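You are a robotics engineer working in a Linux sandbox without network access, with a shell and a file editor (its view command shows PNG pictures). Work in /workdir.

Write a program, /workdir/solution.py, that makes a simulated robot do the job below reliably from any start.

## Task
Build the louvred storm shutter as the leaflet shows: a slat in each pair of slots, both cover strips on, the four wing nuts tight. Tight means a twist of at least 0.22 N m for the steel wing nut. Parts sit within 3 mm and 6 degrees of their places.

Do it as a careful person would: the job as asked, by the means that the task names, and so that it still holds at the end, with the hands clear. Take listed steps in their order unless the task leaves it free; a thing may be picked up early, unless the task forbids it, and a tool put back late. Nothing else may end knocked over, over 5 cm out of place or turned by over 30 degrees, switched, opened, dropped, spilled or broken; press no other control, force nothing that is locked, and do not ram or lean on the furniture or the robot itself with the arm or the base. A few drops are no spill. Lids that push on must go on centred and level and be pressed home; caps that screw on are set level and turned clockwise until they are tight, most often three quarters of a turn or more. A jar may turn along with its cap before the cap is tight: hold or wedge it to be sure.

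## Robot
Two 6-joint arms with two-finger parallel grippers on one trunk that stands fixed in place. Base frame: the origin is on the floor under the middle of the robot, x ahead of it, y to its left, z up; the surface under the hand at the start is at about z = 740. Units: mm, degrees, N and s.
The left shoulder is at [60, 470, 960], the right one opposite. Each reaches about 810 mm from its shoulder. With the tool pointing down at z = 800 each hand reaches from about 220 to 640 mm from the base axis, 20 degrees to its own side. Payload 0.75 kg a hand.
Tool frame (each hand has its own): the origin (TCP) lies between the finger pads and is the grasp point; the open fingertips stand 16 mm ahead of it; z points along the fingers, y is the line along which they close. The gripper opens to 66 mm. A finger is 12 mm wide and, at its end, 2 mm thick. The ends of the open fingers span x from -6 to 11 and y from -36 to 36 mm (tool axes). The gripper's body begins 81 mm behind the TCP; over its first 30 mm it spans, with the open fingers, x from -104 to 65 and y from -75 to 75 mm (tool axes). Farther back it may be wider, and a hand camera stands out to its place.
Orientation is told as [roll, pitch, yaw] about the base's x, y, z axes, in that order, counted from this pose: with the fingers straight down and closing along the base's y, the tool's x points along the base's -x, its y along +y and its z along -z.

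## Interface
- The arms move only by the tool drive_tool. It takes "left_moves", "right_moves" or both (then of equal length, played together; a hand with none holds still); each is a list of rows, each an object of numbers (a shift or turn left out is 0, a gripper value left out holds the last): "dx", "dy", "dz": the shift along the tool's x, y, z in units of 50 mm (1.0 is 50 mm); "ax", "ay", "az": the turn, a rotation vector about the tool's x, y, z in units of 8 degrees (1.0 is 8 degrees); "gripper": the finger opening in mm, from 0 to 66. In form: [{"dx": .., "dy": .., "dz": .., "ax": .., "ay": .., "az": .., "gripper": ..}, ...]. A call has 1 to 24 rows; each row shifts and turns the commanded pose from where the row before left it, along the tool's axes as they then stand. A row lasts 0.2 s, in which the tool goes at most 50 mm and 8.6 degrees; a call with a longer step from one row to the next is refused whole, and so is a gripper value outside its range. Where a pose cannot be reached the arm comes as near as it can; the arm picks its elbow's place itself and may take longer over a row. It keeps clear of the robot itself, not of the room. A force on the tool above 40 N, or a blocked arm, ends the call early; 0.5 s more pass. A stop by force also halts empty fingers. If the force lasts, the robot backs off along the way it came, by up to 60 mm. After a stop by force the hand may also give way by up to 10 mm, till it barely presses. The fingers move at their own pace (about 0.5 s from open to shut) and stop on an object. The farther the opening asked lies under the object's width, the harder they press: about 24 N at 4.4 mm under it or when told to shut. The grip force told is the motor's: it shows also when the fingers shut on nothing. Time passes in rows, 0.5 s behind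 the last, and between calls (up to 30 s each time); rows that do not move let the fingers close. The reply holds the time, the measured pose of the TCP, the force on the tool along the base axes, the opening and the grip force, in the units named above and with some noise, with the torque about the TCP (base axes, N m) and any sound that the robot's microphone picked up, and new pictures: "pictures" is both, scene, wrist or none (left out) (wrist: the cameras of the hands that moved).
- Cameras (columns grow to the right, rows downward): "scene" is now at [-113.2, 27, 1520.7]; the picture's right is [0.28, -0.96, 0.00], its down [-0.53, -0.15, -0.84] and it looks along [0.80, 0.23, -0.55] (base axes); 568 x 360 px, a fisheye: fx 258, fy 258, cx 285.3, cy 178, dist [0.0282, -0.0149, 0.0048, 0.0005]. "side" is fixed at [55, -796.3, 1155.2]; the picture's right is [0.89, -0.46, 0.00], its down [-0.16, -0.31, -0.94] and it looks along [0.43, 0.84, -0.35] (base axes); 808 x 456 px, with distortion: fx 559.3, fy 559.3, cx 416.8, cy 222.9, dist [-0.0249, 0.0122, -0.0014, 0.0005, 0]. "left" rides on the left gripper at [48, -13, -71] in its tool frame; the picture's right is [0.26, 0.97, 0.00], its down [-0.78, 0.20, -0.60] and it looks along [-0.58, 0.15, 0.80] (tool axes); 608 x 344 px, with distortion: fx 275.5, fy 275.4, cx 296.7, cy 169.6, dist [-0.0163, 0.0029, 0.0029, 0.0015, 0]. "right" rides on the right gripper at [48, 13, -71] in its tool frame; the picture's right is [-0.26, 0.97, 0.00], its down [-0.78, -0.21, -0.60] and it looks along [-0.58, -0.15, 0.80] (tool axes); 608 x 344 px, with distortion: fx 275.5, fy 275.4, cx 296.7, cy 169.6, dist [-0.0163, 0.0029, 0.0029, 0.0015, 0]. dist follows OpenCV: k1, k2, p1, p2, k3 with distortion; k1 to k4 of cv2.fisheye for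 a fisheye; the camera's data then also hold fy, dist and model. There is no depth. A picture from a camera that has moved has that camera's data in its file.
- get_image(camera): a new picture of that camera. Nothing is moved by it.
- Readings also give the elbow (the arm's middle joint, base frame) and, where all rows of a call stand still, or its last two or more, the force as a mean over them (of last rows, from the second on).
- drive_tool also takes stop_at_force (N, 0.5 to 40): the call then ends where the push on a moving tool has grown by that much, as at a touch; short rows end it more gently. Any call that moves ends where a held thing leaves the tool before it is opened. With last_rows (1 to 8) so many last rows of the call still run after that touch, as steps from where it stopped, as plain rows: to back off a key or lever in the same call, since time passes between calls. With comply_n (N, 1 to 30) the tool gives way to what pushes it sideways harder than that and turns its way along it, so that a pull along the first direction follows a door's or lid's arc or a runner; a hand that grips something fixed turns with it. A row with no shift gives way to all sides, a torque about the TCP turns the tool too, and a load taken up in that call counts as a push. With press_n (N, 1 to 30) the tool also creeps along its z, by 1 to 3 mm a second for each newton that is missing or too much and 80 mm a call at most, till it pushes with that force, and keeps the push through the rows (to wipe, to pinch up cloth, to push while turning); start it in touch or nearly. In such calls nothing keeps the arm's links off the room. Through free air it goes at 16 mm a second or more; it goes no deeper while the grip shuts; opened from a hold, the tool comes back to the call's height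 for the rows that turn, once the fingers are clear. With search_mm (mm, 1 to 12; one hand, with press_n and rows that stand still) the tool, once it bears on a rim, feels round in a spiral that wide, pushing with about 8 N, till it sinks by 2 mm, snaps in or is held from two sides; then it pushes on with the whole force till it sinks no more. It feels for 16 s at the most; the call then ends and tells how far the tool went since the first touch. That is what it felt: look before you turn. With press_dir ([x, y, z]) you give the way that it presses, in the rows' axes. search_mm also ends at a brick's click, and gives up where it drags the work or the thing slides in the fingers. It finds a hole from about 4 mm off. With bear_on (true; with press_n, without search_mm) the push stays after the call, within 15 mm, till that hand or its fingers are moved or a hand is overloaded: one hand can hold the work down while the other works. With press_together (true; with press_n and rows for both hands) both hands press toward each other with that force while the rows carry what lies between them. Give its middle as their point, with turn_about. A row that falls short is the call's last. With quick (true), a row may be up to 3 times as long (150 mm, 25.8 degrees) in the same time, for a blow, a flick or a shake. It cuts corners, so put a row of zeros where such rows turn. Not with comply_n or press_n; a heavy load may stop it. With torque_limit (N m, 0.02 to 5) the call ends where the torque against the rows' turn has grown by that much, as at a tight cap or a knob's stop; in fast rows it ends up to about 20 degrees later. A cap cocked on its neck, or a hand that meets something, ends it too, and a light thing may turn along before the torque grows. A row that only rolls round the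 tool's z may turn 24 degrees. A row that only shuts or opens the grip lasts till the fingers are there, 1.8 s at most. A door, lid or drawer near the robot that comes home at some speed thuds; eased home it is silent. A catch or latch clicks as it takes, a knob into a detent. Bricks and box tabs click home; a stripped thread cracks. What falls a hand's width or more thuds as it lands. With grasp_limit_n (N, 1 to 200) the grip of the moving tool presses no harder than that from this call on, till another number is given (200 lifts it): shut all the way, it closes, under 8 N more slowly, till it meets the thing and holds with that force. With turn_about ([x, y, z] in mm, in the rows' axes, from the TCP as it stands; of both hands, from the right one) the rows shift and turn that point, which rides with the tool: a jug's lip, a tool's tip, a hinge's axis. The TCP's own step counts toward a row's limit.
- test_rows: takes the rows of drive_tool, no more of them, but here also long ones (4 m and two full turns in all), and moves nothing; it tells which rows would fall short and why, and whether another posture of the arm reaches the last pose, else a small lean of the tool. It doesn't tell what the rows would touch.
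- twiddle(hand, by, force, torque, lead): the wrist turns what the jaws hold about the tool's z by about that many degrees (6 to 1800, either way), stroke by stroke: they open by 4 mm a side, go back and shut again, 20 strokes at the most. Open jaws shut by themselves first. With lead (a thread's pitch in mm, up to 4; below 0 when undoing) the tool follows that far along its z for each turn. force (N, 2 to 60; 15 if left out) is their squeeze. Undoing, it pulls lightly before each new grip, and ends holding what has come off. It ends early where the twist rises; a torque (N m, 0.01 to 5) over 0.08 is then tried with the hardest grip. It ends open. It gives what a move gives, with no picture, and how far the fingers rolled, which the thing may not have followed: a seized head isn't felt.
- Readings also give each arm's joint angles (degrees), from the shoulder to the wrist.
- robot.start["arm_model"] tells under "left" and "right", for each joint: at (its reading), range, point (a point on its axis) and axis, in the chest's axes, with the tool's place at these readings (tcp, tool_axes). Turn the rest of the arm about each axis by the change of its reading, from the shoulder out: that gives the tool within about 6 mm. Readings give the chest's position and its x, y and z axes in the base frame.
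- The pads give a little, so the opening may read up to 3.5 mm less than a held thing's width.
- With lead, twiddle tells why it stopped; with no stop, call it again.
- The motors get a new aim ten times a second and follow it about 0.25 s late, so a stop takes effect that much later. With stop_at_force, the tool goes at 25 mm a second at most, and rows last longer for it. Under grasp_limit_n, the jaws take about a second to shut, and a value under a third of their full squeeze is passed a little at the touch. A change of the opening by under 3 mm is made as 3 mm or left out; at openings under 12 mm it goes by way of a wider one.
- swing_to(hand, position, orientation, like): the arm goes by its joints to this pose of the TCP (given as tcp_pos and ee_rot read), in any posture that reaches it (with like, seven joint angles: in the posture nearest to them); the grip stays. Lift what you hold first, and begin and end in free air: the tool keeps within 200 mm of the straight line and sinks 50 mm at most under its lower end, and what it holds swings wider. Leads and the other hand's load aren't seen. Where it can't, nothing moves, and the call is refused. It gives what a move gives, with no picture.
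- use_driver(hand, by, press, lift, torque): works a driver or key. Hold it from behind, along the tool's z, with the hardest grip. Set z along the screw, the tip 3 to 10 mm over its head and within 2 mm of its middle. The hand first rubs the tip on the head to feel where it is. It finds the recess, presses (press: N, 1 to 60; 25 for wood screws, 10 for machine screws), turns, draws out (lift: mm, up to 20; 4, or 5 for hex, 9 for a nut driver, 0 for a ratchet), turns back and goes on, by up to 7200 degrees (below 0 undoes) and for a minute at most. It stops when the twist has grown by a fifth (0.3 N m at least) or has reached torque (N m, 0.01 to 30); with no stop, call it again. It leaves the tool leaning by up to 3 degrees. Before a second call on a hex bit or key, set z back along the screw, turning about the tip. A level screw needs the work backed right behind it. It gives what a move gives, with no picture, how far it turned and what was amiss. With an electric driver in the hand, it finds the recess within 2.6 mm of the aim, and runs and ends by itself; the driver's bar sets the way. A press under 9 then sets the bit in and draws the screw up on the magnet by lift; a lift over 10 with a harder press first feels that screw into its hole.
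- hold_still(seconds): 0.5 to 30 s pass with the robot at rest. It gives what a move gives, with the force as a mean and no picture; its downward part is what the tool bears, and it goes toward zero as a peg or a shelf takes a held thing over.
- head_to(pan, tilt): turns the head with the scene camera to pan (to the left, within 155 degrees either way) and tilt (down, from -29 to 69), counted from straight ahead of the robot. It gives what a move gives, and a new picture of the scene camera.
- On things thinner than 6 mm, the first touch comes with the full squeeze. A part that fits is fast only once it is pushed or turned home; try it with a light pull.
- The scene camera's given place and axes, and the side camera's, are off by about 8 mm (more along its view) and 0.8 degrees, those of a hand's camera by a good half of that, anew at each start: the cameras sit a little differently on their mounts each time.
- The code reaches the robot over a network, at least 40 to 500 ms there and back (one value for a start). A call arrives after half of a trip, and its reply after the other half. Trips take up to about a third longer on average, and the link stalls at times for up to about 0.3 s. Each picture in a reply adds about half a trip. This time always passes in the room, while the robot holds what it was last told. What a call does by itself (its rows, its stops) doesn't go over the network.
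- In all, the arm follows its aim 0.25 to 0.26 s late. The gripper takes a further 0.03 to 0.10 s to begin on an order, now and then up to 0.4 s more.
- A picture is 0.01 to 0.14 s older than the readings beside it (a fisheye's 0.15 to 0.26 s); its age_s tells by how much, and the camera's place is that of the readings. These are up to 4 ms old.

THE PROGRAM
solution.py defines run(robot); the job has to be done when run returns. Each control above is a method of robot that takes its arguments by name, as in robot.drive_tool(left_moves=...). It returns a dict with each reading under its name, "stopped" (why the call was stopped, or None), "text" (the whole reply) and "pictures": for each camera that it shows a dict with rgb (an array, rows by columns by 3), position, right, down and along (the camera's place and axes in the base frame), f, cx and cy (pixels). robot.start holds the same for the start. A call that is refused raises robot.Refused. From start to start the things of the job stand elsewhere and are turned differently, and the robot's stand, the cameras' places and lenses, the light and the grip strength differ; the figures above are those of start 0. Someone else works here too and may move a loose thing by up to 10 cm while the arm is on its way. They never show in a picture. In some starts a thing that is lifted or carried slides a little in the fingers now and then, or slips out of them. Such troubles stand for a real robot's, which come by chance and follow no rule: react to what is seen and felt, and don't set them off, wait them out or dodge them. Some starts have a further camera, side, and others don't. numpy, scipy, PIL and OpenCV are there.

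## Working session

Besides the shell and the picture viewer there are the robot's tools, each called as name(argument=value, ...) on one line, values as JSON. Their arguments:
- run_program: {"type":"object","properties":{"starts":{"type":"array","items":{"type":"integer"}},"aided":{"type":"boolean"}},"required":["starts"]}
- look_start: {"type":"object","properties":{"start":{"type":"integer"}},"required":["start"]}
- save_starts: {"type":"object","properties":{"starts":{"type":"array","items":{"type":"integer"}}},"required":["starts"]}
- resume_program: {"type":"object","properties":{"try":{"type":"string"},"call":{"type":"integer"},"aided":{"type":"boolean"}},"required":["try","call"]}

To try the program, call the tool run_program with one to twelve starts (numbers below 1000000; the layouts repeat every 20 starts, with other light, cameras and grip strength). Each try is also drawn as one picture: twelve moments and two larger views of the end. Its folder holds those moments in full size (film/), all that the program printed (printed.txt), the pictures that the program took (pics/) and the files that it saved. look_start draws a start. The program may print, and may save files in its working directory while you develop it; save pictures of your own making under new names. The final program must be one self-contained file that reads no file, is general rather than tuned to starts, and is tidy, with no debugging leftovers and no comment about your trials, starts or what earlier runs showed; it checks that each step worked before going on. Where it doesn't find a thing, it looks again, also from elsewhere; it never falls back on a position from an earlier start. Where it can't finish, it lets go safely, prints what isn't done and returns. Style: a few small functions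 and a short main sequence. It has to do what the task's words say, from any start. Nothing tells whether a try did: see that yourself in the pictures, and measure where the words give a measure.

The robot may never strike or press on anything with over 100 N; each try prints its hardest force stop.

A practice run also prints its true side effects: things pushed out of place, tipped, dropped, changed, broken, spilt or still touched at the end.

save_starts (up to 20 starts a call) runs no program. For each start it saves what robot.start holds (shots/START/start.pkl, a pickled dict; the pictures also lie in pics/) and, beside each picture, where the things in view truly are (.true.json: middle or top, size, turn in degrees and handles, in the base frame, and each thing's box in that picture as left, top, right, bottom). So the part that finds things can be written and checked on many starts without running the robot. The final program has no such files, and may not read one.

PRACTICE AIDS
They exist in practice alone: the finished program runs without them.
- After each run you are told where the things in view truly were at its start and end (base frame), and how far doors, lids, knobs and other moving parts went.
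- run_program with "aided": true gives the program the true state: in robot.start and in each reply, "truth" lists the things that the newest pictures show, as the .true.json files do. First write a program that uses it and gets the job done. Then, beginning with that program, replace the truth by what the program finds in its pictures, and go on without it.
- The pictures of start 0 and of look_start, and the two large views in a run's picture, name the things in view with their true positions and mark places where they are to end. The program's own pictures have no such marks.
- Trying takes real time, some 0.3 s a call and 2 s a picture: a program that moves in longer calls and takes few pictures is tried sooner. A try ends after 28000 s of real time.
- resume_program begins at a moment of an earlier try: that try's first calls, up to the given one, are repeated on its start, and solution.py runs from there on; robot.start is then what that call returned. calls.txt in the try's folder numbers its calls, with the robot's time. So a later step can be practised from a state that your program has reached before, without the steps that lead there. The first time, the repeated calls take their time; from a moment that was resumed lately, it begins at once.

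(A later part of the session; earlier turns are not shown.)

```bash
cd /workdir && cat src/d_arm.py src/e_calib.py
```

```text
# ---------------------------------------------------------------- the arms

UPPER_ARM, UPPER_ARM_SET, FOREARM, HAND = 305.85, 11.22, 300.05, 199.7
LOWEST, HIGHEST = np.array([-120, -60, 23, -150, 16, -172]), np.array([120, 69.5, 165, 150, 121, 172])
HAND_BODY = [((-22, -76, -102), (22, 76, -72)), ((20, -25, -94), (66, 25, -66)),
             ((-110, -24, -155), (-30, 24, -92)), ((-38, -32, -230), (25, 32, -100))]
BODY_POINTS = cloud(HAND_BODY)
FOREARM_BOX = ((-35, -35, -FOREARM), (35, 35, 20))
STAND = [((-300, -480, -220), (132, 480, -122)), ((-80, -80, -122), (80, 80, 60)),
         ((-300, 300, -122), (30, 640, 800)), ((-300, -640, -122), (30, -300, 800))]
FINGERTIP = DOWN @ shift(-3.5, 0, -16)
CRUISE = 100


def finger_boxes(opening, solid=True):
    """The tapering fingers as a stack of boxes, or as the cross-sections at which these begin."""
    depths, boxes = (16, 16, 12, 8, 4, 0, -5, -12, -25, -40, -72), []
    for front, back in zip(depths, depths[1:]):
        low, high, thick = (np.interp(-back, (-16, 12, 40, 72), v) for v in ((-1.5, -12, -23, -33), (8.5, 16, 24, 33), (2, 15, 27, 27)))
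        boxes += [((low, y, back), (high, y + thick, front if solid else back)) for y in (opening / 2, -opening / 2 - thick)]
    return boxes


@functools.lru_cache(None)
def finger_points(opening):
    return cloud(finger_boxes(opening, False), 12)


def forward(q):
    """The tool's pose, seen from the shoulder, at six joint angles."""
    elbow = turn(q[0] * Z) @ turn((q[1] + UPPER_ARM_SET) * Y) @ shift(z=UPPER_ARM)
    wrist = elbow @ turn((q[2] - UPPER_ARM_SET) * Y) @ shift(z=FOREARM)
    return wrist @ turn(q[3] * Z) @ turn(q[4] * Y) @ turn(q[5] * Z) @ shift(z=HAND)


def inverse(pose):
    """The joint angles, elbow up, for a pose seen from the shoulder; the arm stretches where it is too short."""
    wrist = pose[:3, 3] - HAND * pose[:3, 2]
    d = norm(wrist)
    slope = np.degrees(np.arccos(wrist[2] / d))
    upper = slope - np.degrees(np.arccos(min(1, (UPPER_ARM**2 + d * d - FOREARM**2) / (2 * UPPER_ARM * d))))
    fore = slope + np.degrees(np.arccos(min(1, (FOREARM**2 + d * d - UPPER_ARM**2) / (2 * FOREARM * d))))
    r = (turn(heading(wrist) * Z) @ turn(fore * Y)).T @ pose
    return np.array([heading(wrist), upper - UPPER_ARM_SET, fore - upper + UPPER_ARM_SET,
                     heading(r[:2, 2]), np.degrees(np.arccos(np.clip(r[2, 2], -1, 1))), heading((-r[2, 0], r[2, 1]))])


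def sag(q):
    """How far the arm's weight bends each joint from its command."""
    angles = np.radians([q[1] + UPPER_ARM_SET, q[1] + q[2], q[3], q[4]])
    (upper, fore, roll, pitch), cosine = np.sin(angles), np.cos(angles)
    return np.array([0, 1.06 * upper + 0.52 * fore, 0.7 * fore, -0.45 * roll * pitch * fore,
                     0.4 * (cosine[2] * cosine[3] * fore + pitch * cosine[1]), 0])


def drag(q):
    """How far friction makes each joint trail its command."""
    return np.array([0.33, 0.28 + 0.36 * sag(q)[1], 0.38, 0.17, 0.15, 0.23])


class Arm:
    """One arm, commanded by joint angles. Its true pose is the reading corrected by base, zero and mount."""

    def __init__(self, robot, name):
        self.robot, self.name = robot, name
        self.side = 1 if name == "left" else -1
        self.shoulder = shift(60, 470 * self.side, 960)
        self.base, self.zero = self.shoulder, np.zeros(6)
        self.other, self.load, self.held, self.leaflet = None, None, None, BEHIND_THE_FRAME
        self.read(robot.start)
        self.lens = View(robot.start["pictures"][name], None)
        self.mount = inv(self.shoulder @ forward(self.q)) @ told_pose(self.lens.lens)
        self.command = self.q - sag(self.q)
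        self.rest_posture = np.array([20 * self.side, -25, 105, 0, 95, 0.0])

    def read(self, reply):
        self.reply = reply
        roll, pitch, yaw = reply[self.name + "_ee_rot"]
        told = shift(*reply[self.name + "_tcp_pos"]) @ turn(yaw * Z) @ turn(pitch * Y) @ turn(roll * X) @ DOWN
        self.q = inverse(inv(self.shoulder) @ told)
        self.opening, self.grip_force = reply[self.name + "_opening"], reply[self.name + "_grip_force"]
        self.force = np.array(reply[self.name + "_contact_force"])
        self.torque = -np.dot(reply[self.name + "_moment"], told[:3, 2])
        if self.load:
            self.load.pose = self.pose @ self.held

    def take_in(self, reply):
        """Reads both arms, and notices a part that has left the fingers."""
        for arm in (self, self.other):
            arm.read(reply)
        for arm in (self, self.other):
            if arm.load and arm.opening < 1:
                name, arm.load = arm.load.kind.name, None
                note("DROP", name, arm.name, arm.pose[:3, 3])
                raise Failed(f"the {name} has slipped out of the fingers")

    def pose_at(self, q):
        return self.base @ forward(q + self.zero)

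    def joints_for(self, pose):
        return inverse(inv(self.base) @ pose) - self.zero

    @property
    def pose(self):
        return self.pose_at(self.q)

    def slack(self, pose):
        """The degrees left to the nearest joint limit at this pose; below zero it is out of reach."""
        q = self.joints_for(pose)
        return min((q - LOWEST).min(), (HIGHEST - q).min())

    def send(self, commands, gripper=None, **options):
        """Plays joint commands, one to a row; returns whether they ran through without meeting a torque_limit."""
        poses = [forward(c) for c in [self.command, *commands]]
        steps = [untwist(inv(a) @ b) / np.repeat([50, 8], 3) for a, b in zip(poses, poses[1:])]
        rows = [dict(zip(("dx", "dy", "dz", "ax", "ay", "az"), step.tolist())) for step in steps]
        if gripper is not None:
            rows[0]["gripper"] = float(gripper)
        for i in range(0, len(rows), 24):
            reply = self.robot.drive_tool(**{self.name + "_moves": rows[i:i + 24]}, **options)
            trouble = reply["stopped"] or ("as far as the arm can" in reply["text"] and "it cannot go on")
            self.read(reply)
            self.command = self.q - sag(self.q) if trouble else commands[:i + 24][-1]
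            self.take_in(reply)
            if trouble and "torque_limit" in options and "torque" in trouble:
                return False
            if trouble:
                note("SHORT", self.name, self.reply["text"][self.reply["text"].find("as far as") - 60:][:200])
                raise Failed(f"the {self.name} arm is stopped: {trouble}")
        return True

    def follow(self, path, **options):
        """Runs through joint angles, each commanded ahead by the sag and the friction that it will meet."""
        rows, before, last = [], self.q, self.command
        for q in np.clip(path, LOWEST - 2, HIGHEST + 2):
            command = q - sag(q) + drag(q) * np.tanh((q - before) / 0.05)
            for count in itertools.count(1):
                part = np.linspace(last, command, count + 1)
                steps = np.array([untwist(inv(forward(a)) @ forward(b)) for a, b in zip(part, part[1:])])
                if norm(steps[:, :3], axis=1).max() < 48 and norm(steps[:, 3:], axis=1).max() < 8.4:
                    break
            rows, before, last = [*rows, *part[1:]], q, command
        return self.send(rows, **options)

    def line(self, *poses, step=10):
        """Goes straight from pose to pose, by step mm a row."""
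        path = []
        for start, end in zip([self.pose, *poses], poses):
            way = untwist(inv(start) @ end)
            count = int(max(norm(way[:3]) / step, norm(way[3:]) / min(step, 8))) + 1
            path += [self.joints_for(between(start, end, (i + 1) / count)) for i in range(count)]
        self.follow(path)

    def miss(self, pose, points, ahead=np.zeros(3)):
        """How far these points of the tool are from where they would be at a pose; the way ahead counts less."""
        errors = apply(self.pose, points) - apply(pose, points)
        return norm(errors - 0.7 * np.outer(errors @ ahead, ahead), axis=1).max()

    def settle(self, pose, tolerance, points=((0, 0, 12),), ahead=np.zeros(3), tries=14):
        """Nudges each joint across its friction until these points of the tool are within tolerance."""
        target, boost = self.joints_for(pose), np.zeros(6)
        for _ in range(tries):
            if self.miss(pose, points, ahead) < tolerance:
                return True
            before, error = self.q, target - self.q
            way, active = np.sign(error), abs(error) > [0.06, 0.06, 0.1, 0.15, 0.15, 0.15]
            self.send([np.where(active, target + (drag(target) + boost) * way, before) - sag(target)])
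            moved = active & ((self.q - before) * way > 0.1)
            self.command = self.command + 0.5 * moved * (self.q - sag(target) + drag(target) * way - self.command)
            boost = np.where(active & ~moved, boost + 0.1, 0)
        return self.miss(pose, points, ahead) < tolerance

    def grip(self, opening, **options):
        self.send([self.command] * 2, gripper=opening, **options)
        return self.opening

    def open(self):
        if self.opening < 60:
            self.grip(66)

    def rest(self):
        self.take_in(self.robot.hold_still(seconds=0.5))

    def look(self):
        self.rest()
        view = View(self.robot.get_image(camera=self.name)["pictures"][self.name], self.pose @ self.mount)
        view.covered &= cv2.dilate(view.outline([(self.pose, finger_boxes(self.opening)), *self.other.shape()]), np.ones((17, 17)))
        return view

    def forearm(self, q):
        return self.pose_at(q) @ inv(turn(q[3] * Z) @ turn(q[4] * Y) @ turn(q[5] * Z) @ shift(z=HAND))

    def forearm_points(self, q):
        return apply(self.forearm(q), cloud([FOREARM_BOX], 70))

    def shape(self):
        """The hand and the forearm as they stand."""
        return [(self.pose, HAND_BODY + finger_boxes(self.opening)), (self.forearm(self.q), [FOREARM_BOX])]

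    def points(self, pose):
        """Points of the hand, and of what it holds, with the tool at this pose."""
        load = [apply(self.held, self.load.kind.cloud)] if self.load else []
        return apply(pose, np.concatenate([BODY_POINTS, finger_points(round(self.opening)), *load]))

    def tall_things(self):
        load = [(self.other.load.pose, self.other.load.kind.boxes)] if self.other.load else []
        return [self.leaflet, (self.base, STAND), (self.other.base, STAND), *self.other.shape(), *load]

    def is_free(self, q, things, room=18):
        """Whether, in this posture, the hand is above all that lies on the table and clear of these things."""
        points = self.points(self.pose_at(q))
        return points[:, 2].min() > CRUISE - 10 and gap(np.r_[points, self.forearm_points(q)], things) > room

    def raised(self, pose):
        """The posture at, or straight above, this pose in which the hand may travel."""
        rise = max(0, CRUISE - self.points(pose)[:, 2].min())
        return self.joints_for(shift(z=rise) @ pose).clip(LOWEST, HIGHEST)

    def route(self, start, goal):
        """Postures by way of which the hand gets freely from one to the other."""
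        things, random = self.tall_things(), np.random.default_rng(0)
        for trial in range(150):
            vias = [start + (goal - start) * part for part in np.sort(random.uniform(0, 1, min(trial, 1 + trial % 2)))]
            vias = [(q + min(1, trial / 30) * random.normal((0, -15, -5, 0, 0, 0), (12, 10, 15, 15, 15, 5)) - (0, 6, 0, 0, 0, 0)).clip(LOWEST, HIGHEST) for q in vias]
            legs = [np.linspace(a, b, int(abs(b - a).max() / 3) + 3)[1:] for a, b in zip([start, *vias], [*vias, goal])]
            if all(self.is_free(q, things) for q in random.permutation(np.concatenate(legs)[:-1])):
                return [*vias, goal]
        raise Failed(f"the {self.name} arm finds no free way")

    def travel(self, pose):
        """Goes up, over and down to a pose; an empty other hand gets out of the way first."""
        if not self.other.load and pose is not None:
            self.other.park()
        start = self.raised(self.pose)
        if abs(start - self.q).max() > 1:
            self.line(self.pose_at(start), step=15)
        for q in self.route(start, self.rest_posture if pose is None else self.raised(pose)):
            self.follow([q])
        if pose is not None and self.points(pose)[:, 2].min() < CRUISE:
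            self.line(pose, step=15)

    def park(self):
        if abs(self.q - self.rest_posture).max() > 5:
            self.travel(None)


# ---------------------------------------------------------------- calibration on the frame

FRAME = Model(frame_edges(), FRAME_BARS, TEAL)
FREE = (50, 50, 50, 10, 10, 10)


def is_teal(rgb):
    return (rgb @ np.float32(TEAL) > 0.25 * rgb[..., 1] + 2).astype(np.float32)


def find_frame(robot):
    """A view of the head camera, and the frame's pose in the base frame that it shows."""
    for pan, tilt in ((0, 52), (20, 60), (-20, 42)):
        picture = robot.head_to(pan=pan, tilt=tilt)["pictures"]["scene"]
        view = View(picture, told_pose(picture))
        low, step = np.array([100, -600]), 4
        teal = mosaic([view], [is_teal(view.rgb)], low, (900, 600), TABLE + 30, step)
        ring = np.ones((252 // step, 368 // step), np.float32)
        ring[12:-12, 10:-10] = -0.3
        score, middle, yaw = best_places(teal, ring, range(-40, 41, 2))[0]
        if score > 0.5:
            rough = shift(*(low + step * middle), TABLE) @ turn(yaw * Z)
            return view, FRAME.fit([view], rough, (20, 20, 0, 0, 0, 3), (4, 3, 2, 2)).pose
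    raise Failed("the frame is not to be seen")


def find_leaflet(view, frame):
    """The room that the leaflet takes up."""
    low, step = frame[:2, 3] + (140, -400), 4
    pale = mosaic([view], [np.sign(view.against_table()[0] - 0.16) * (1 - is_teal(view.rgb))], low, low + (200, 800), TABLE, step)
    foot = np.pad(np.ones((3, 416 // step), np.float32), ((3, 0), (4, 4)), constant_values=-1)
    score, middle, yaw = best_places(pale, foot, range(-24, 25))[0]
    pose = inv(frame) @ shift(*(low + step * middle), TABLE) @ turn(yaw * Z)
    note("leaflet", untwist(pose)[[0, 1, 5]], score)
    return (pose, LEAFLET_BOXES) if score > 0.7 else BEHIND_THE_FRAME


def frame_in(view):
    """The frame's fit in a hand camera's picture whose pose may be several degrees off."""
    small = cv2.resize(view.rgb, None, fx=0.25, fy=0.25, interpolation=cv2.INTER_AREA)
    free = cv2.resize(view.covered, small.shape[1::-1], interpolation=cv2.INTER_NEAREST) == 0
    teal, best = np.pad((2 * is_teal(small) - 1) * free, 12), (-np.inf, None)
    for roll in (-6, -3, 0, 3, 6):
        rolled = view.pose @ turn(roll * Z) @ inv(view.pose)
        _, score, _, place = cv2.minMaxLoc(cv2.matchTemplate(teal, np.float32(view.outline([(rolled, FRAME_BARS)], 0.25)), cv2.TM_CCORR))
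        if score > best[0]:
            pan, tilt = np.degrees((np.array(place) - 12) * 3.6 / view.lens["f"])
            best = (score, view.pose @ turn((-tilt, pan, 0)) @ inv(view.pose) @ rolled)
    return FRAME.fit([view], best[1], FREE, (14, 10, 7, 5, 3, 2.5, 2.5))


def calibration_postures(arm, count):
    """Postures, as unlike each other as can be, in which the hand's camera has a good view of the frame."""
    random, lens, things, found = np.random.default_rng(0), arm.lens, arm.tall_things(), []
    while len(found) < 120:
        roll, pitch, yaw = random.uniform((-50, -35, -130), (50, 40, 130))
        pose = shift(*random.uniform((-260, -300, 130), (20, 300, 270))) @ turn(yaw * Z) @ turn(pitch * Y) @ turn(roll * X) @ DOWN
        lens.pose = pose @ arm.mount
        if arm.slack(pose) > 6 and lens.pose[2, 3] > 170 and arm.is_free(arm.joints_for(pose), things, 35):
            pixels = lens.project(FRAME.points[::8])
            if (lens.inside(pixels) & (sample(lens.covered, pixels[None])[0] == 0)).mean() > 0.5:
                found.append(arm.joints_for(pose))
    found = np.array(found)
    scaled, chosen = found / found.std(0), [0]
    while len(chosen) < count:
        chosen.append(norm(scaled[:, None] - scaled[chosen], axis=2).min(1).argmax())
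    rest, order = [found[i] for i in chosen], [arm.q]
    while rest:
        order.append(rest.pop(int(np.argmin([abs(q - order[-1]).max() for q in rest]))))
    return order[1:]


def solve_calibration(arm, sightings, base, mount):
    """Fits the arm's base, joint zeros and camera mount to sightings (joints, view, fit); returns their misfits."""
    spread = np.repeat([20, 2, 3, 4, 0.5], [3, 3, 6, 3, 3])
    floor = np.diag(np.repeat([0.3, 0.05], 3) ** 2)
    cameras = [inv(fit.pose) @ view.pose for _, view, fit in sightings]
    weights = []
    for camera, (_, _, fit) in zip(cameras, sightings):
        carry = np.stack([untwist(inv(camera) @ twist(1e-3 * e) @ camera) * 1e3 for e in np.eye(6)], 1)
        doubt = carry @ inv(fit.information + 1e-4 * np.eye(6)) @ carry.T
        weights.append(np.linalg.cholesky(inv(doubt + floor)).T)

    def misfit(x):
        arm.base, arm.zero, arm.mount = base @ twist(x[:6]), x[6:12], mount @ twist(x[12:])
        errors = [w @ untwist(inv(arm.pose_at(s[0]) @ arm.mount) @ camera) for s, camera, w in zip(sightings, cameras, weights)]
        return np.concatenate([*errors, x / spread])

    solution = least_squares(misfit, np.zeros(18), loss="soft_l1", x_scale=spread, ftol=1e-4)
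    return norm(misfit(solution.x)[:-18].reshape(-1, 6), axis=1)


def calibrate(arm):
    """Finds where the hand truly is, from views of the frame in many postures."""
    base, mount, shots = arm.base, arm.mount, []
    for q in calibration_postures(arm, 16):
        arm.travel(arm.pose_at(q))
        view = arm.look()
        shots.append((arm.q, view))
    for sight in (frame_in, frame_in, lambda view: FRAME.fit([view], np.eye(4), FREE, (4, 2.5, 2))):
        sightings = [(q, view, sight(view)) for q, view in shots]
        good = [s for s in sightings if s[2].share > 0.5 and s[2].hits > 100]
        if len(good) < 3:
            raise Failed(f"the {arm.name} hand's camera does not find the frame")
        misfits = solve_calibration(arm, good, base, mount)
        for q, view in shots:
            view.pose = arm.pose_at(q) @ arm.mount
        note("calib", arm.name, len(good), np.median(misfits), misfits.max())
    note(arm.zero, untwist(inv(base) @ arm.base), untwist(inv(mount) @ arm.mount))
    if np.median(misfits) > 4 or len(good) < 8:
        raise Failed(f"the {arm.name} arm's views of the frame do not agree")
```

```bash
cd /workdir && cat src/f_bench.py
```

```text
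# ---------------------------------------------------------------- the kinds of part, and the ways to hold them


class Grip:
    """The tool's pose on a part, which it reaches along the part's z, and the width that the fingers meet.
    Where the shutting fingers turn the part, hold is the pose that results."""

    def __init__(self, pose, width, spare, cost, hold=None):
        self.pose, self.width, self.opening, self.cost = pose, width, width + spare, cost
        self.hold = pose if hold is None else hold


class Kind(Model):
    """A kind of part; each of its rests is a pose in which it may lie, with the height at which it shows."""

    def __init__(self, name, edges, boxes, colour, step, radius, grips, rests):
        super().__init__(edges, boxes, colour, step, radius)
        self.name, self.rests, self.cloud = name, rests, cloud(boxes)
        roomy = [grip for grip in grips if gap(apply(grip.pose, BODY_POINTS), [(np.eye(4), boxes)]) > 6]
        self.grips = sorted(roomy, key=lambda grip: grip.cost)

    def apart(self, pose, other):
        return norm(apply(pose, self.cloud) - apply(other, self.cloud), axis=1).max()


def leaning_grips(place, offsets, leans, width, spare, cost=0):
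    """Grips whose fingertips end at the level of place, moved along its x and leaning about its y."""
    return [Grip(place @ shift(offset, 0, 5 * abs(np.sin(np.radians(lean)))) @ turn(flip * Z) @ turn(lean * Y) @ FINGERTIP, width, spare,
                 cost + abs(offset) / 25 + abs(lean) / 12 + (lean < 0))
            for offset in offsets for lean in leans for flip in (0, 180)]


def wing_grips():
    """Grips on the faces of one wing. The skewed ones serve only to fetch a nut from an awkward place."""
    grips = []
    for wing, lean, flip in itertools.product((0, 180), range(0, 50, 7), (0, 180)):
        place, tool = turn(wing * Z) @ shift(15), shift(-5, 0, 10) @ turn(lean * Y) @ shift(5) @ turn(flip * Z) @ FINGERTIP
        grips += [Grip(place @ turn(skew * Z) @ tool, 3.5, 11 + abs(skew) / 8, lean / 12 + (skew and 10 + abs(skew) / 10), place @ tool)
                  for skew in both_ways(16, 32)]
    return grips


def both_ways(*values):
    return [0, *values, *(-value for value in values)]


SLAT_BOX = ((-98.8, -3.5, -24), (98.8, 3.5, 24))
SLAT = Kind("slat", box_edges(*SLAT_BOX), [SLAT_BOX], WHITE, 3, 1.6,
            leaning_grips(shift(z=7), both_ways(20, 40, 60, 75), both_ways(10, 20, 30, 38), 7, 10), [(shift(z=32), 56)])
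STRIP = Kind("cover strip", strip_edges(), [((-184, -18, 0), (184, 18, 12))], YELLOW, 4, 0,
             leaning_grips(shift(z=2.5), both_ways(25, 50, 75), both_ways(12, 24, 33, 41), 36, 12), [(shift(), 12)])
NUT = Kind("wing nut", nut_edges(), NUT_BOXES, STEEL, 2, 0,
           wing_grips() + leaning_grips(turn(90 * Z) @ shift(z=7), [0], both_ways(14, 28, 42), 38, 12, 14), [(shift(), 13)])
COUNTS = {SLAT: 8, STRIP: 2, NUT: 4}


class Part:
    def __init__(self, kind, pose):
        self.kind, self.pose = kind, pose


# ---------------------------------------------------------------- the bench


def stencil(kind, rest, step):
    """A part seen from above, with a border that counts against it."""
    corners = [apply(rest, box)[:, :2] for box in kind.boxes]
    cells = grid(*np.outer((-1, 1), (np.abs(corners).max((0, 1)) // step + 5) * step), step)
    shape = np.any([((cells >= box.min(0)) & (cells <= box.max(0))).all(1) for box in corners], 0)
    shape = shape.reshape(len(set(cells[:, 0])), -1).astype(np.float32)
    border = cv2.dilate(shape, np.ones((9, 9))) - cv2.dilate(shape, np.ones((3, 3)))
    return shape - border * shape.sum() / border.sum() * (2.5 if kind is NUT else 1)


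def colour_of(kind, view):
    """How much each pixel looks like this kind of part."""
    blue, bright = view.against_table()
    grey = (blue > 0.22) & (blue < 1.1)
    looks = {SLAT: grey * np.exp(bright).clip(0, 2.2) / 2, STRIP: blue < -0.45, NUT: grey & (bright > -0.4)}[kind]
    return (looks * (view.covered == 0)).astype(np.float32)


class Bench:
    """The arms, the frame, the loose parts and those that are built in."""

    def __init__(self, robot):
        self.arms = self.left, self.right = Arm(robot, "left"), Arm(robot, "right")
        self.left.other, self.right.other = self.right, self.left
        self.frame, self.loose, self.built = np.eye(4), [], []

    def things(self, but=None):
        """All that is known to lie on the table."""
        parts = [(part.pose, part.kind.boxes) for part in self.loose if part is not but]
        return parts + [(self.frame @ part.pose, part.kind.boxes) for part in self.built if part is not but] + [(self.frame, FRAME_BARS)]

    def suits(self, arm, pose, opening, but=None):
        """Whether the arm reaches this pose and the hand has room there; the fingertips need less of it."""
        if arm.slack(pose) < 1.5:
            return False
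        studs = [((x - 9, y - 9, 0), (x + 9, y + 9, STUD_TOP)) for x, y in STUDS]
        things = self.things(but) + [arm.leaflet, (arm.base, STAND)]
        body, fingers = apply(pose, BODY_POINTS), apply(pose, finger_points(round(opening)))
        return (body[:, 2].min() > 10 and fingers[:, 2].min() > 0.5
                and gap(body, things + [(self.frame, studs)]) > 8 and gap(fingers, things) > 1)

    def screens(self, arm, but=None):
        """What may hide a thing from this hand's camera."""
        return self.things(but) + arm.other.shape()

    def viewpoint(self, arm, part, before, slant):
        """The pose of the tool from which its camera adds most to what the views before tell of a part's pose."""
        lens, kind, screens, found = arm.lens, part.kind, self.screens(arm, part), []

        def insight(view, seen):
            rows = kind.insight(apply(inv(part.pose), view.pose[:3, 3]))[seen]
            return rows.T @ rows

        def worth(seen):
            return 1 / np.trace(inv(known + insight(lens, seen)))

        known = sum((insight(view, kind.visible(view, part.pose, screens)[0]) for view in before), 1e-6 * np.eye(6))
        for _ in range(20000):
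            way, tilt, far, roll, nod, pan = RANDOM.uniform((-180, 0, 130, -180, -22, -15), (180, slant, 260 + np.ptp(kind.points[:, 0]), 180, 8, 15))
            lens.pose = shift(*part.pose[:3, 3]) @ turn(way * Z) @ turn(tilt * Y) @ shift(z=far) @ DOWN @ turn(roll * Z) @ turn((nod, pan, 0))
            tool = lens.pose @ inv(arm.mount)
            if arm.slack(tool) > 4 and all(norm((lens.pose - view.pose)[:3, 3]) > 90 for view in before):
                seen = kind.visible(lens, part.pose)[0] & lens.inside(lens.project(apply(part.pose, kind.points)), 40)
                found.append((worth(seen), 1 - abs(arm.joints_for(tool) - arm.q).max() / 600, seen, tool))
            if len(found) > 400:
                break
        things = self.things() + [(part.pose, kind.boxes), arm.leaflet, (arm.base, STAND)] + (arm.other.shape() if arm.other.load else [])
        best, choice = 0, None
        for most, ease, seen, tool in sorted(found, key=lambda item: -item[0]):
            points, lens.pose = np.r_[arm.points(tool), arm.forearm_points(arm.joints_for(tool))], tool @ arm.mount
            if most * ease > best and points[:, 2].min() > 40 and gap(points, things) > 45:
                value = ease * worth(seen & kind.visible(lens, part.pose, screens + [(tool, finger_boxes(54))])[0])
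                if value > best:
                    best, choice = value, tool
        if choice is None:
            raise Failed(f"the {arm.name} hand finds no place to look from")
        return choice

    def view(self, arm, part, before=(), slant=70):
        arm.open()
        arm.travel(self.viewpoint(arm, part, before, slant))
        return arm.look()

    def follow_frame(self, arm, views):
        """The frame has a little play between its corner blocks; this finds where it now lies."""
        load = [(arm.other.load.pose, arm.other.load.kind.boxes)] if arm.other.load else []
        fit = FRAME.fit(views, shift(*self.frame[:2, 3]) @ turn(heading(self.frame[:2, 0]) * Z), (1, 1, 0.3, 0.05, 0.05, 0.3), (4, 2.5, 2),
                        self.screens(arm) + load)
        note("frame", untwist(fit.pose), fit.hits, fit.share)
        if fit.share > 0.4:
            self.frame = fit.pose

    def nearer_arm(self, pose):
        return min(self.arms, key=lambda arm: norm(arm.base[:2, 3] - pose[:2, 3]))

    def sweep(self):
        """Pictures of the whole table."""
        views = []
        for arm in self.arms:
            for out, pitch, headings in ((290, 25, range(-62, 39, 25)), (470, 12, range(24, -73, -24))):
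                for angle in headings:
                    place = shift(*arm.base[:2, 3], 250) @ turn(angle * arm.side * Z) @ shift(out)
                    arm.travel(place @ turn(pitch * Y) @ DOWN)
                    arm.open()
                    views.append(arm.look())
        return views

    def detect(self, views, kind):
        """The parts of this kind that the pictures show, the surest first."""
        low, high, step = np.array([max(self.left.base[0, 3] + 100, -290), -650]), (400, 630), 2
        colours, found = [colour_of(kind, view) for view in views], []
        taken = self.things() + [self.left.leaflet]
        for rest, height in kind.rests:
            peaks = best_places(mosaic(views, colours, low, high, height, step), stencil(kind, rest, step), range(-90, 90, 15 if kind is NUT else 2))
            peaks = [(score, shift(*(low + step * cell)) @ turn(yaw * Z) @ rest) for score, cell, yaw in peaks if score > 0.15]
            for score, pose in [peak for peak in peaks if gap(peak[1][None, :3, 3], taken) > 5][:20]:
                near = sorted(views, key=lambda view: (not view.shows(pose[:3, 3]), norm(view.pose[:3, 3] - pose[:3, 3])))[:4]
                fit = kind.fit(near, pose, (9, 9, 0, 0, 0, 8), (5, 3, 2.5, 2), self.things(), about=inv(rest))
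                found.append((score * fit.share, fit.pose))
        parts = []
        for sureness, pose in sorted(found, key=lambda item: -item[0]):
            if sureness > 0.22 and all(norm(pose[:3, 3] - part.pose[:3, 3]) > 15 for part in parts):
                parts.append(Part(kind, pose))
        return parts

    def survey(self):
        views, self.loose = self.sweep(), []
        for kind, count in COUNTS.items():
            self.loose += self.detect(views, kind)[:count - sum(part.kind is kind for part in self.built)]
```

```bash
cd /workdir && cat src/g_handling.py
```

```text
# ---------------------------------------------------------------- taking parts and passing them on
# A path is a list of poses that a part passes through, with a cost; a way is an arm and a grip for a path.

Path = namedtuple("Path", "poses cost part", defaults=(0, None))
Way = namedtuple("Way", "cost arm grip path")
RELAYS = {STRIP: [shift(x, 0, FRAME_TOP) @ turn(yaw * Z) for x in (-55, -20, 15) for yaw in (90, -90)],
          NUT: [shift(-108, y, STRIP_TOP) @ turn(yaw * Z) for y in (-40, 0, 40) for yaw in range(0, 360, 20)]}


def approach(part, height=60):
    return Path([part.pose @ shift(z=height), part.pose], 0, part)


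def ways(bench, paths, options, margin=3, limit=np.inf):
    """The easier ways in which these options, each an arm and a grip, can follow a path; the easiest comes first."""
    found = []
    for path in paths:
        for arm, grip in options:
            if arm.slack(path.poses[-1] @ grip.pose) > margin:
                postures = np.array([arm.joints_for(pose @ grip.pose) for pose in path.poses])
                slack = min((postures - LOWEST).min(), (HIGHEST - postures).min())
                if slack > margin and np.ptp(postures, axis=0).max() < 90:
                    found.append(Way(path.cost + grip.cost + 12 / slack, arm, grip, path))
    for way in sorted(found, key=lambda way: way.cost):
        if way.cost < limit and all(bench.suits(way.arm, pose @ way.grip.pose, way.grip.opening, way.path.part) for pose in way.path.poses):
            limit = min(limit, way.cost + 4)
            yield way


def all_options(arms, kind):
    return [(arm, grip) for arm in arms for grip in kind.grips]


def options_of(found):
    return list({(way.arm, way.grip): None for way in found})


def present_hold(arm):
    return [(arm, Grip(inv(arm.held), arm.opening, 10, 0))]


def close_on(arm, part, grip):
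    """Goes in on a part from above it, shuts the fingers and checks that they hold it."""
    above, goal = part.pose @ shift(z=26) @ grip.pose, part.pose @ grip.pose
    tips = [(3.5, y, 16) for y in (-grip.width / 2, grip.width / 2)]
    arm.grip(grip.opening)
    arm.line(above)
    arm.settle(above, 1.5, tips, part.pose[:3, 2])
    arm.line(part.pose @ shift(z=1) @ grip.pose, step=4)
    note("down", untwist(inv(goal) @ arm.pose), arm.force)
    if arm.miss(goal, tips) < 8:
        arm.settle(goal, 0.9, tips, tries=6)
        off = untwist(inv(goal) @ arm.pose)
        arm.grip(0)
        note("grip", part.kind.name, arm.name, off, arm.opening, arm.grip_force, arm.force)
        if max(1, grip.width - 4.5) <= arm.opening < grip.width + 2.5:
            arm.load, arm.held = part, inv(grip.hold @ twist(off * (1, 0, 1, 0, 1, 0)))
            return
        arm.grip(max(grip.opening, arm.opening + 6))
    arm.line(part.pose @ shift(z=45) @ grip.pose)
    raise Failed(f"the fingers miss the {part.kind.name}")


def steady(arm, pose, tolerance):
    """Takes the held part straight to a pose, and settles it there."""
    ends = arm.load.kind.cloud[[arm.load.kind.cloud[:, 0].argmin(), arm.load.kind.cloud[:, 0].argmax()]]
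    arm.line(pose @ inv(arm.held))
    return arm.settle(pose @ inv(arm.held), tolerance, apply(arm.held, ends), pose[:3, 2])


def let_go(arm, back=45):
    """Opens the fingers a little and draws them off the part, along its z."""
    away = arm.load.pose @ shift(z=back) @ inv(arm.held)
    arm.load = None
    arm.grip(arm.opening + 10)
    arm.line(away)


def pick(bench, way):
    """Has a last look at a loose part, and lifts it."""
    arm, grip, part = way.arm, way.grip, way.path.part
    arm.open()
    arm.travel(way.path.poses[0] @ grip.pose)
    view = arm.look()
    fit = part.kind.fit([view], part.pose, (2, 2, 0, 0, 0, 3), (7, 4, 3, 2.5), bench.things(part))
    sketch(view, [(part.kind, fit.pose)])
    note("last look", part.kind.name, untwist(inv(part.pose) @ fit.pose), fit.hits, fit.share, fit.overall, "grip", untwist(grip.pose @ inv(FINGERTIP)), way.cost)
    if fit.overall < 0.35:
        raise Failed(f"the {part.kind.name} is no longer where it was")
    part.pose = fit.pose
    close_on(arm, part, grip)
    bench.loose.remove(part)
    under_the_stand = arm.base[0, 3] + STAND[0][1][0] + 25 - apply(part.pose, part.kind.cloud)[:, 0].min()
    arm.line(shift(z=24) @ arm.pose, step=6)
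    if under_the_stand > 0:
        arm.line(shift(under_the_stand) @ arm.pose)


def check_hold(bench, arm):
    """Finds, in two views of the other hand's camera, how the part lies in the fingers."""
    part, shots = arm.load, []
    for _ in range(5):
        view = bench.view(arm.other, part, [view for view, _ in shots[-1:]])
        shots = [*shots[-1:], (view, arm.pose)]
        sketch(view, [(part.kind, part.pose)])
        if len(shots) == 2:
            views = [view.moved(arm.pose @ inv(then)) for view, then in shots]
            fit = part.kind.search(views, part.pose, (6, 1.5, 4, 2, 4, 1.2), 30, reaches=(16, 10, 6, 4, 2.5, 2),
                                   screens=bench.screens(arm.other), about=inv(arm.held))
            note("hold", part.kind.name, arm.name, untwist(arm.held @ inv(part.pose) @ fit.pose @ inv(arm.held)), fit.hits, fit.share, fit.overall)
            if fit.share > 0.55:
                part.pose, arm.held = fit.pose, inv(arm.pose) @ fit.pose
                return [view for view, _ in shots]
    raise Failed(f"the {part.kind.name} is not to be seen in the hand")


def meeting(giver, wanted):
    """A pose for the giver's slat at which the other hand can take its free edge, that edge's side, and the grip."""
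    taker, random, found = giver.other, np.random.default_rng(0), []
    plans = [(way.cost, way.grip, taker.joints_for(way.path.poses[0] @ way.grip.pose)) for way in wanted if way.arm is taker]
    plans = plans or [(grip.cost, grip, taker.rest_posture) for grip in SLAT.grips]
    middle = (giver.base[:3, 3] + taker.base[:3, 3]) / 2
    for trial in range(12000):
        place, (roll, pitch, yaw) = random.uniform((220, -90, -50), (360, 90, 60)), random.uniform((-60, -70, -90), (60, 70, 90))
        tool = shift(*(middle + place)) @ turn(yaw * Z) @ turn(pitch * Y) @ turn((roll - 60 * giver.side) * X) @ turn(trial * 180 * Z) @ DOWN
        pose, (cost, grip, then) = tool @ giver.held, plans[random.integers(min(len(plans), 4 + trial // 300))]
        if giver.slack(tool) < 6 or giver.slack(pose @ shift(z=45) @ inv(giver.held)) < 6:
            continue
        for side in (turn(180 * X), turn(180 * Y)):
            theirs = [pose @ side @ shift(z=back) @ grip.pose for back in (0, 55)]
            if (slack := min(giver.slack(tool), *(taker.slack(p) for p in theirs))) > 6:
                hand = [(tool, HAND_BODY + finger_boxes(20)), (giver.forearm(giver.joints_for(tool)), [FOREARM_BOX])]
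                points = np.r_[giver.points(tool), taker.points(theirs[0])]
                if (gap(apply(theirs[0], BODY_POINTS), hand) > 25 and points[:, 2].min() > CRUISE + 5
                        and gap(points, [giver.leaflet, (giver.base, STAND), (taker.base, STAND)]) > 35):
                    travel = abs(giver.joints_for(tool) - giver.q).max() + abs(taker.joints_for(theirs[0]) - then).max()
                    found.append((cost + 30 / slack + travel / 40, pose, side, grip))
        if len(found) > 40:
            break
    if not found:
        raise Failed("the hands find no place to meet")
    return min(found, key=lambda item: item[0])[1:]


def hand_over(bench, giver, wanted):
    """Passes a slat to the other hand, in a grip for one of the wanted ways if that hand has any."""
    taker, part = giver.other, giver.load
    pose, side, grip = meeting(giver, wanted)
    note("meet", giver.joints_for(pose @ inv(giver.held)).round(), taker.joints_for(pose @ side @ grip.pose).round(), untwist(grip.pose @ inv(FINGERTIP)).round())
    giver.travel(pose @ inv(giver.held))
    giver.settle(pose @ inv(giver.held), 4)
    check_hold(bench, giver)
    taker.travel(part.pose @ side @ shift(z=55) @ grip.pose)
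    close_on(taker, Part(SLAT, part.pose @ side), grip)
    let_go(giver)


def relays(bench, kind, wanted):
    """The paths to places from which a part can be taken in a grip for one of the wanted ways."""
    paths = [approach(Part(kind, pose), 40) for pose in RELAYS.get(kind, [])]
    return [Path(path.poses, way.cost) for path in paths for way in itertools.islice(ways(bench, [path], options_of(wanted)), 1)]


def put_down(bench, arm, paths):
    """Lays the held part at the end of one of the paths."""
    part, way = arm.load, next(ways(bench, paths, present_hold(arm), 1.5), None)
    if way is None:
        raise Failed(f"there is no place to lay the {part.kind.name} for another grip")
    above, place = (bench.frame @ pose for pose in way.path.poses)
    arm.travel(above @ inv(arm.held))
    check_hold(bench, arm)
    steady(arm, place @ shift(z=6), 1.5)
    arm.line(place @ shift(z=-1) @ inv(arm.held), step=3)
    note("laid", untwist(inv(place) @ part.pose), arm.force)
    let_go(arm)
    part.pose[2] = place[2]
    bench.loose.append(part)


def pickings(bench, kind, wanted):
    """Ways to take a loose part: in a grip for a wanted way, else in one that leads to a relay, else in any."""
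    sources = [approach(part) for part in bench.loose if part.kind is kind]
    yield from ways(bench, sources, options_of(wanted))
    paths = relays(bench, kind, wanted)
    yield from ways(bench, sources, options_of(way for arm in bench.arms for way in ways(bench, paths, all_options([arm], kind))))
    yield from ways(bench, sources, all_options(bench.arms, kind))
    raise Failed(f"no {kind.name} is within reach")


def bring(bench, kind, paths):
    """Gets a part into a hand that can take it along one of the paths; returns that way."""
    good = list(ways(bench, paths, all_options(bench.arms, kind)))
    if not good:
        raise Failed(f"no hand reaches the place of the {kind.name}")
    for _ in range(6):
        arm = next((arm for arm in bench.arms if arm.load), None)
        if arm is None:
            pick(bench, next(pickings(bench, kind, good)))
        elif way := next(ways(bench, paths, present_hold(arm), 1.5, good[0].cost + 6), None):
            return way
        elif kind is SLAT:
            hand_over(bench, arm, good)
        else:
            put_down(bench, arm, relays(bench, kind, good))
    raise Failed(f"no grip on the {kind.name} suits its place")


def line_up(bench, kind, paths):
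    """Brings a part to the start of one of the paths, with its lie in the fingers measured; returns the arm and the path's poses."""
    for _ in range(3):
        way = bring(bench, kind, paths)
        arm = way.arm
        arm.travel(way.path.poses[0] @ inv(arm.held))
        arm.settle(way.path.poses[0] @ inv(arm.held), 4)
        bench.follow_frame(arm.other, check_hold(bench, arm))
        if any(ways(bench, [way.path], present_hold(arm), 1)):
            return arm, [bench.frame @ pose for pose in way.path.poses]
    raise Failed(f"the {kind.name} keeps sliding in the fingers")
```

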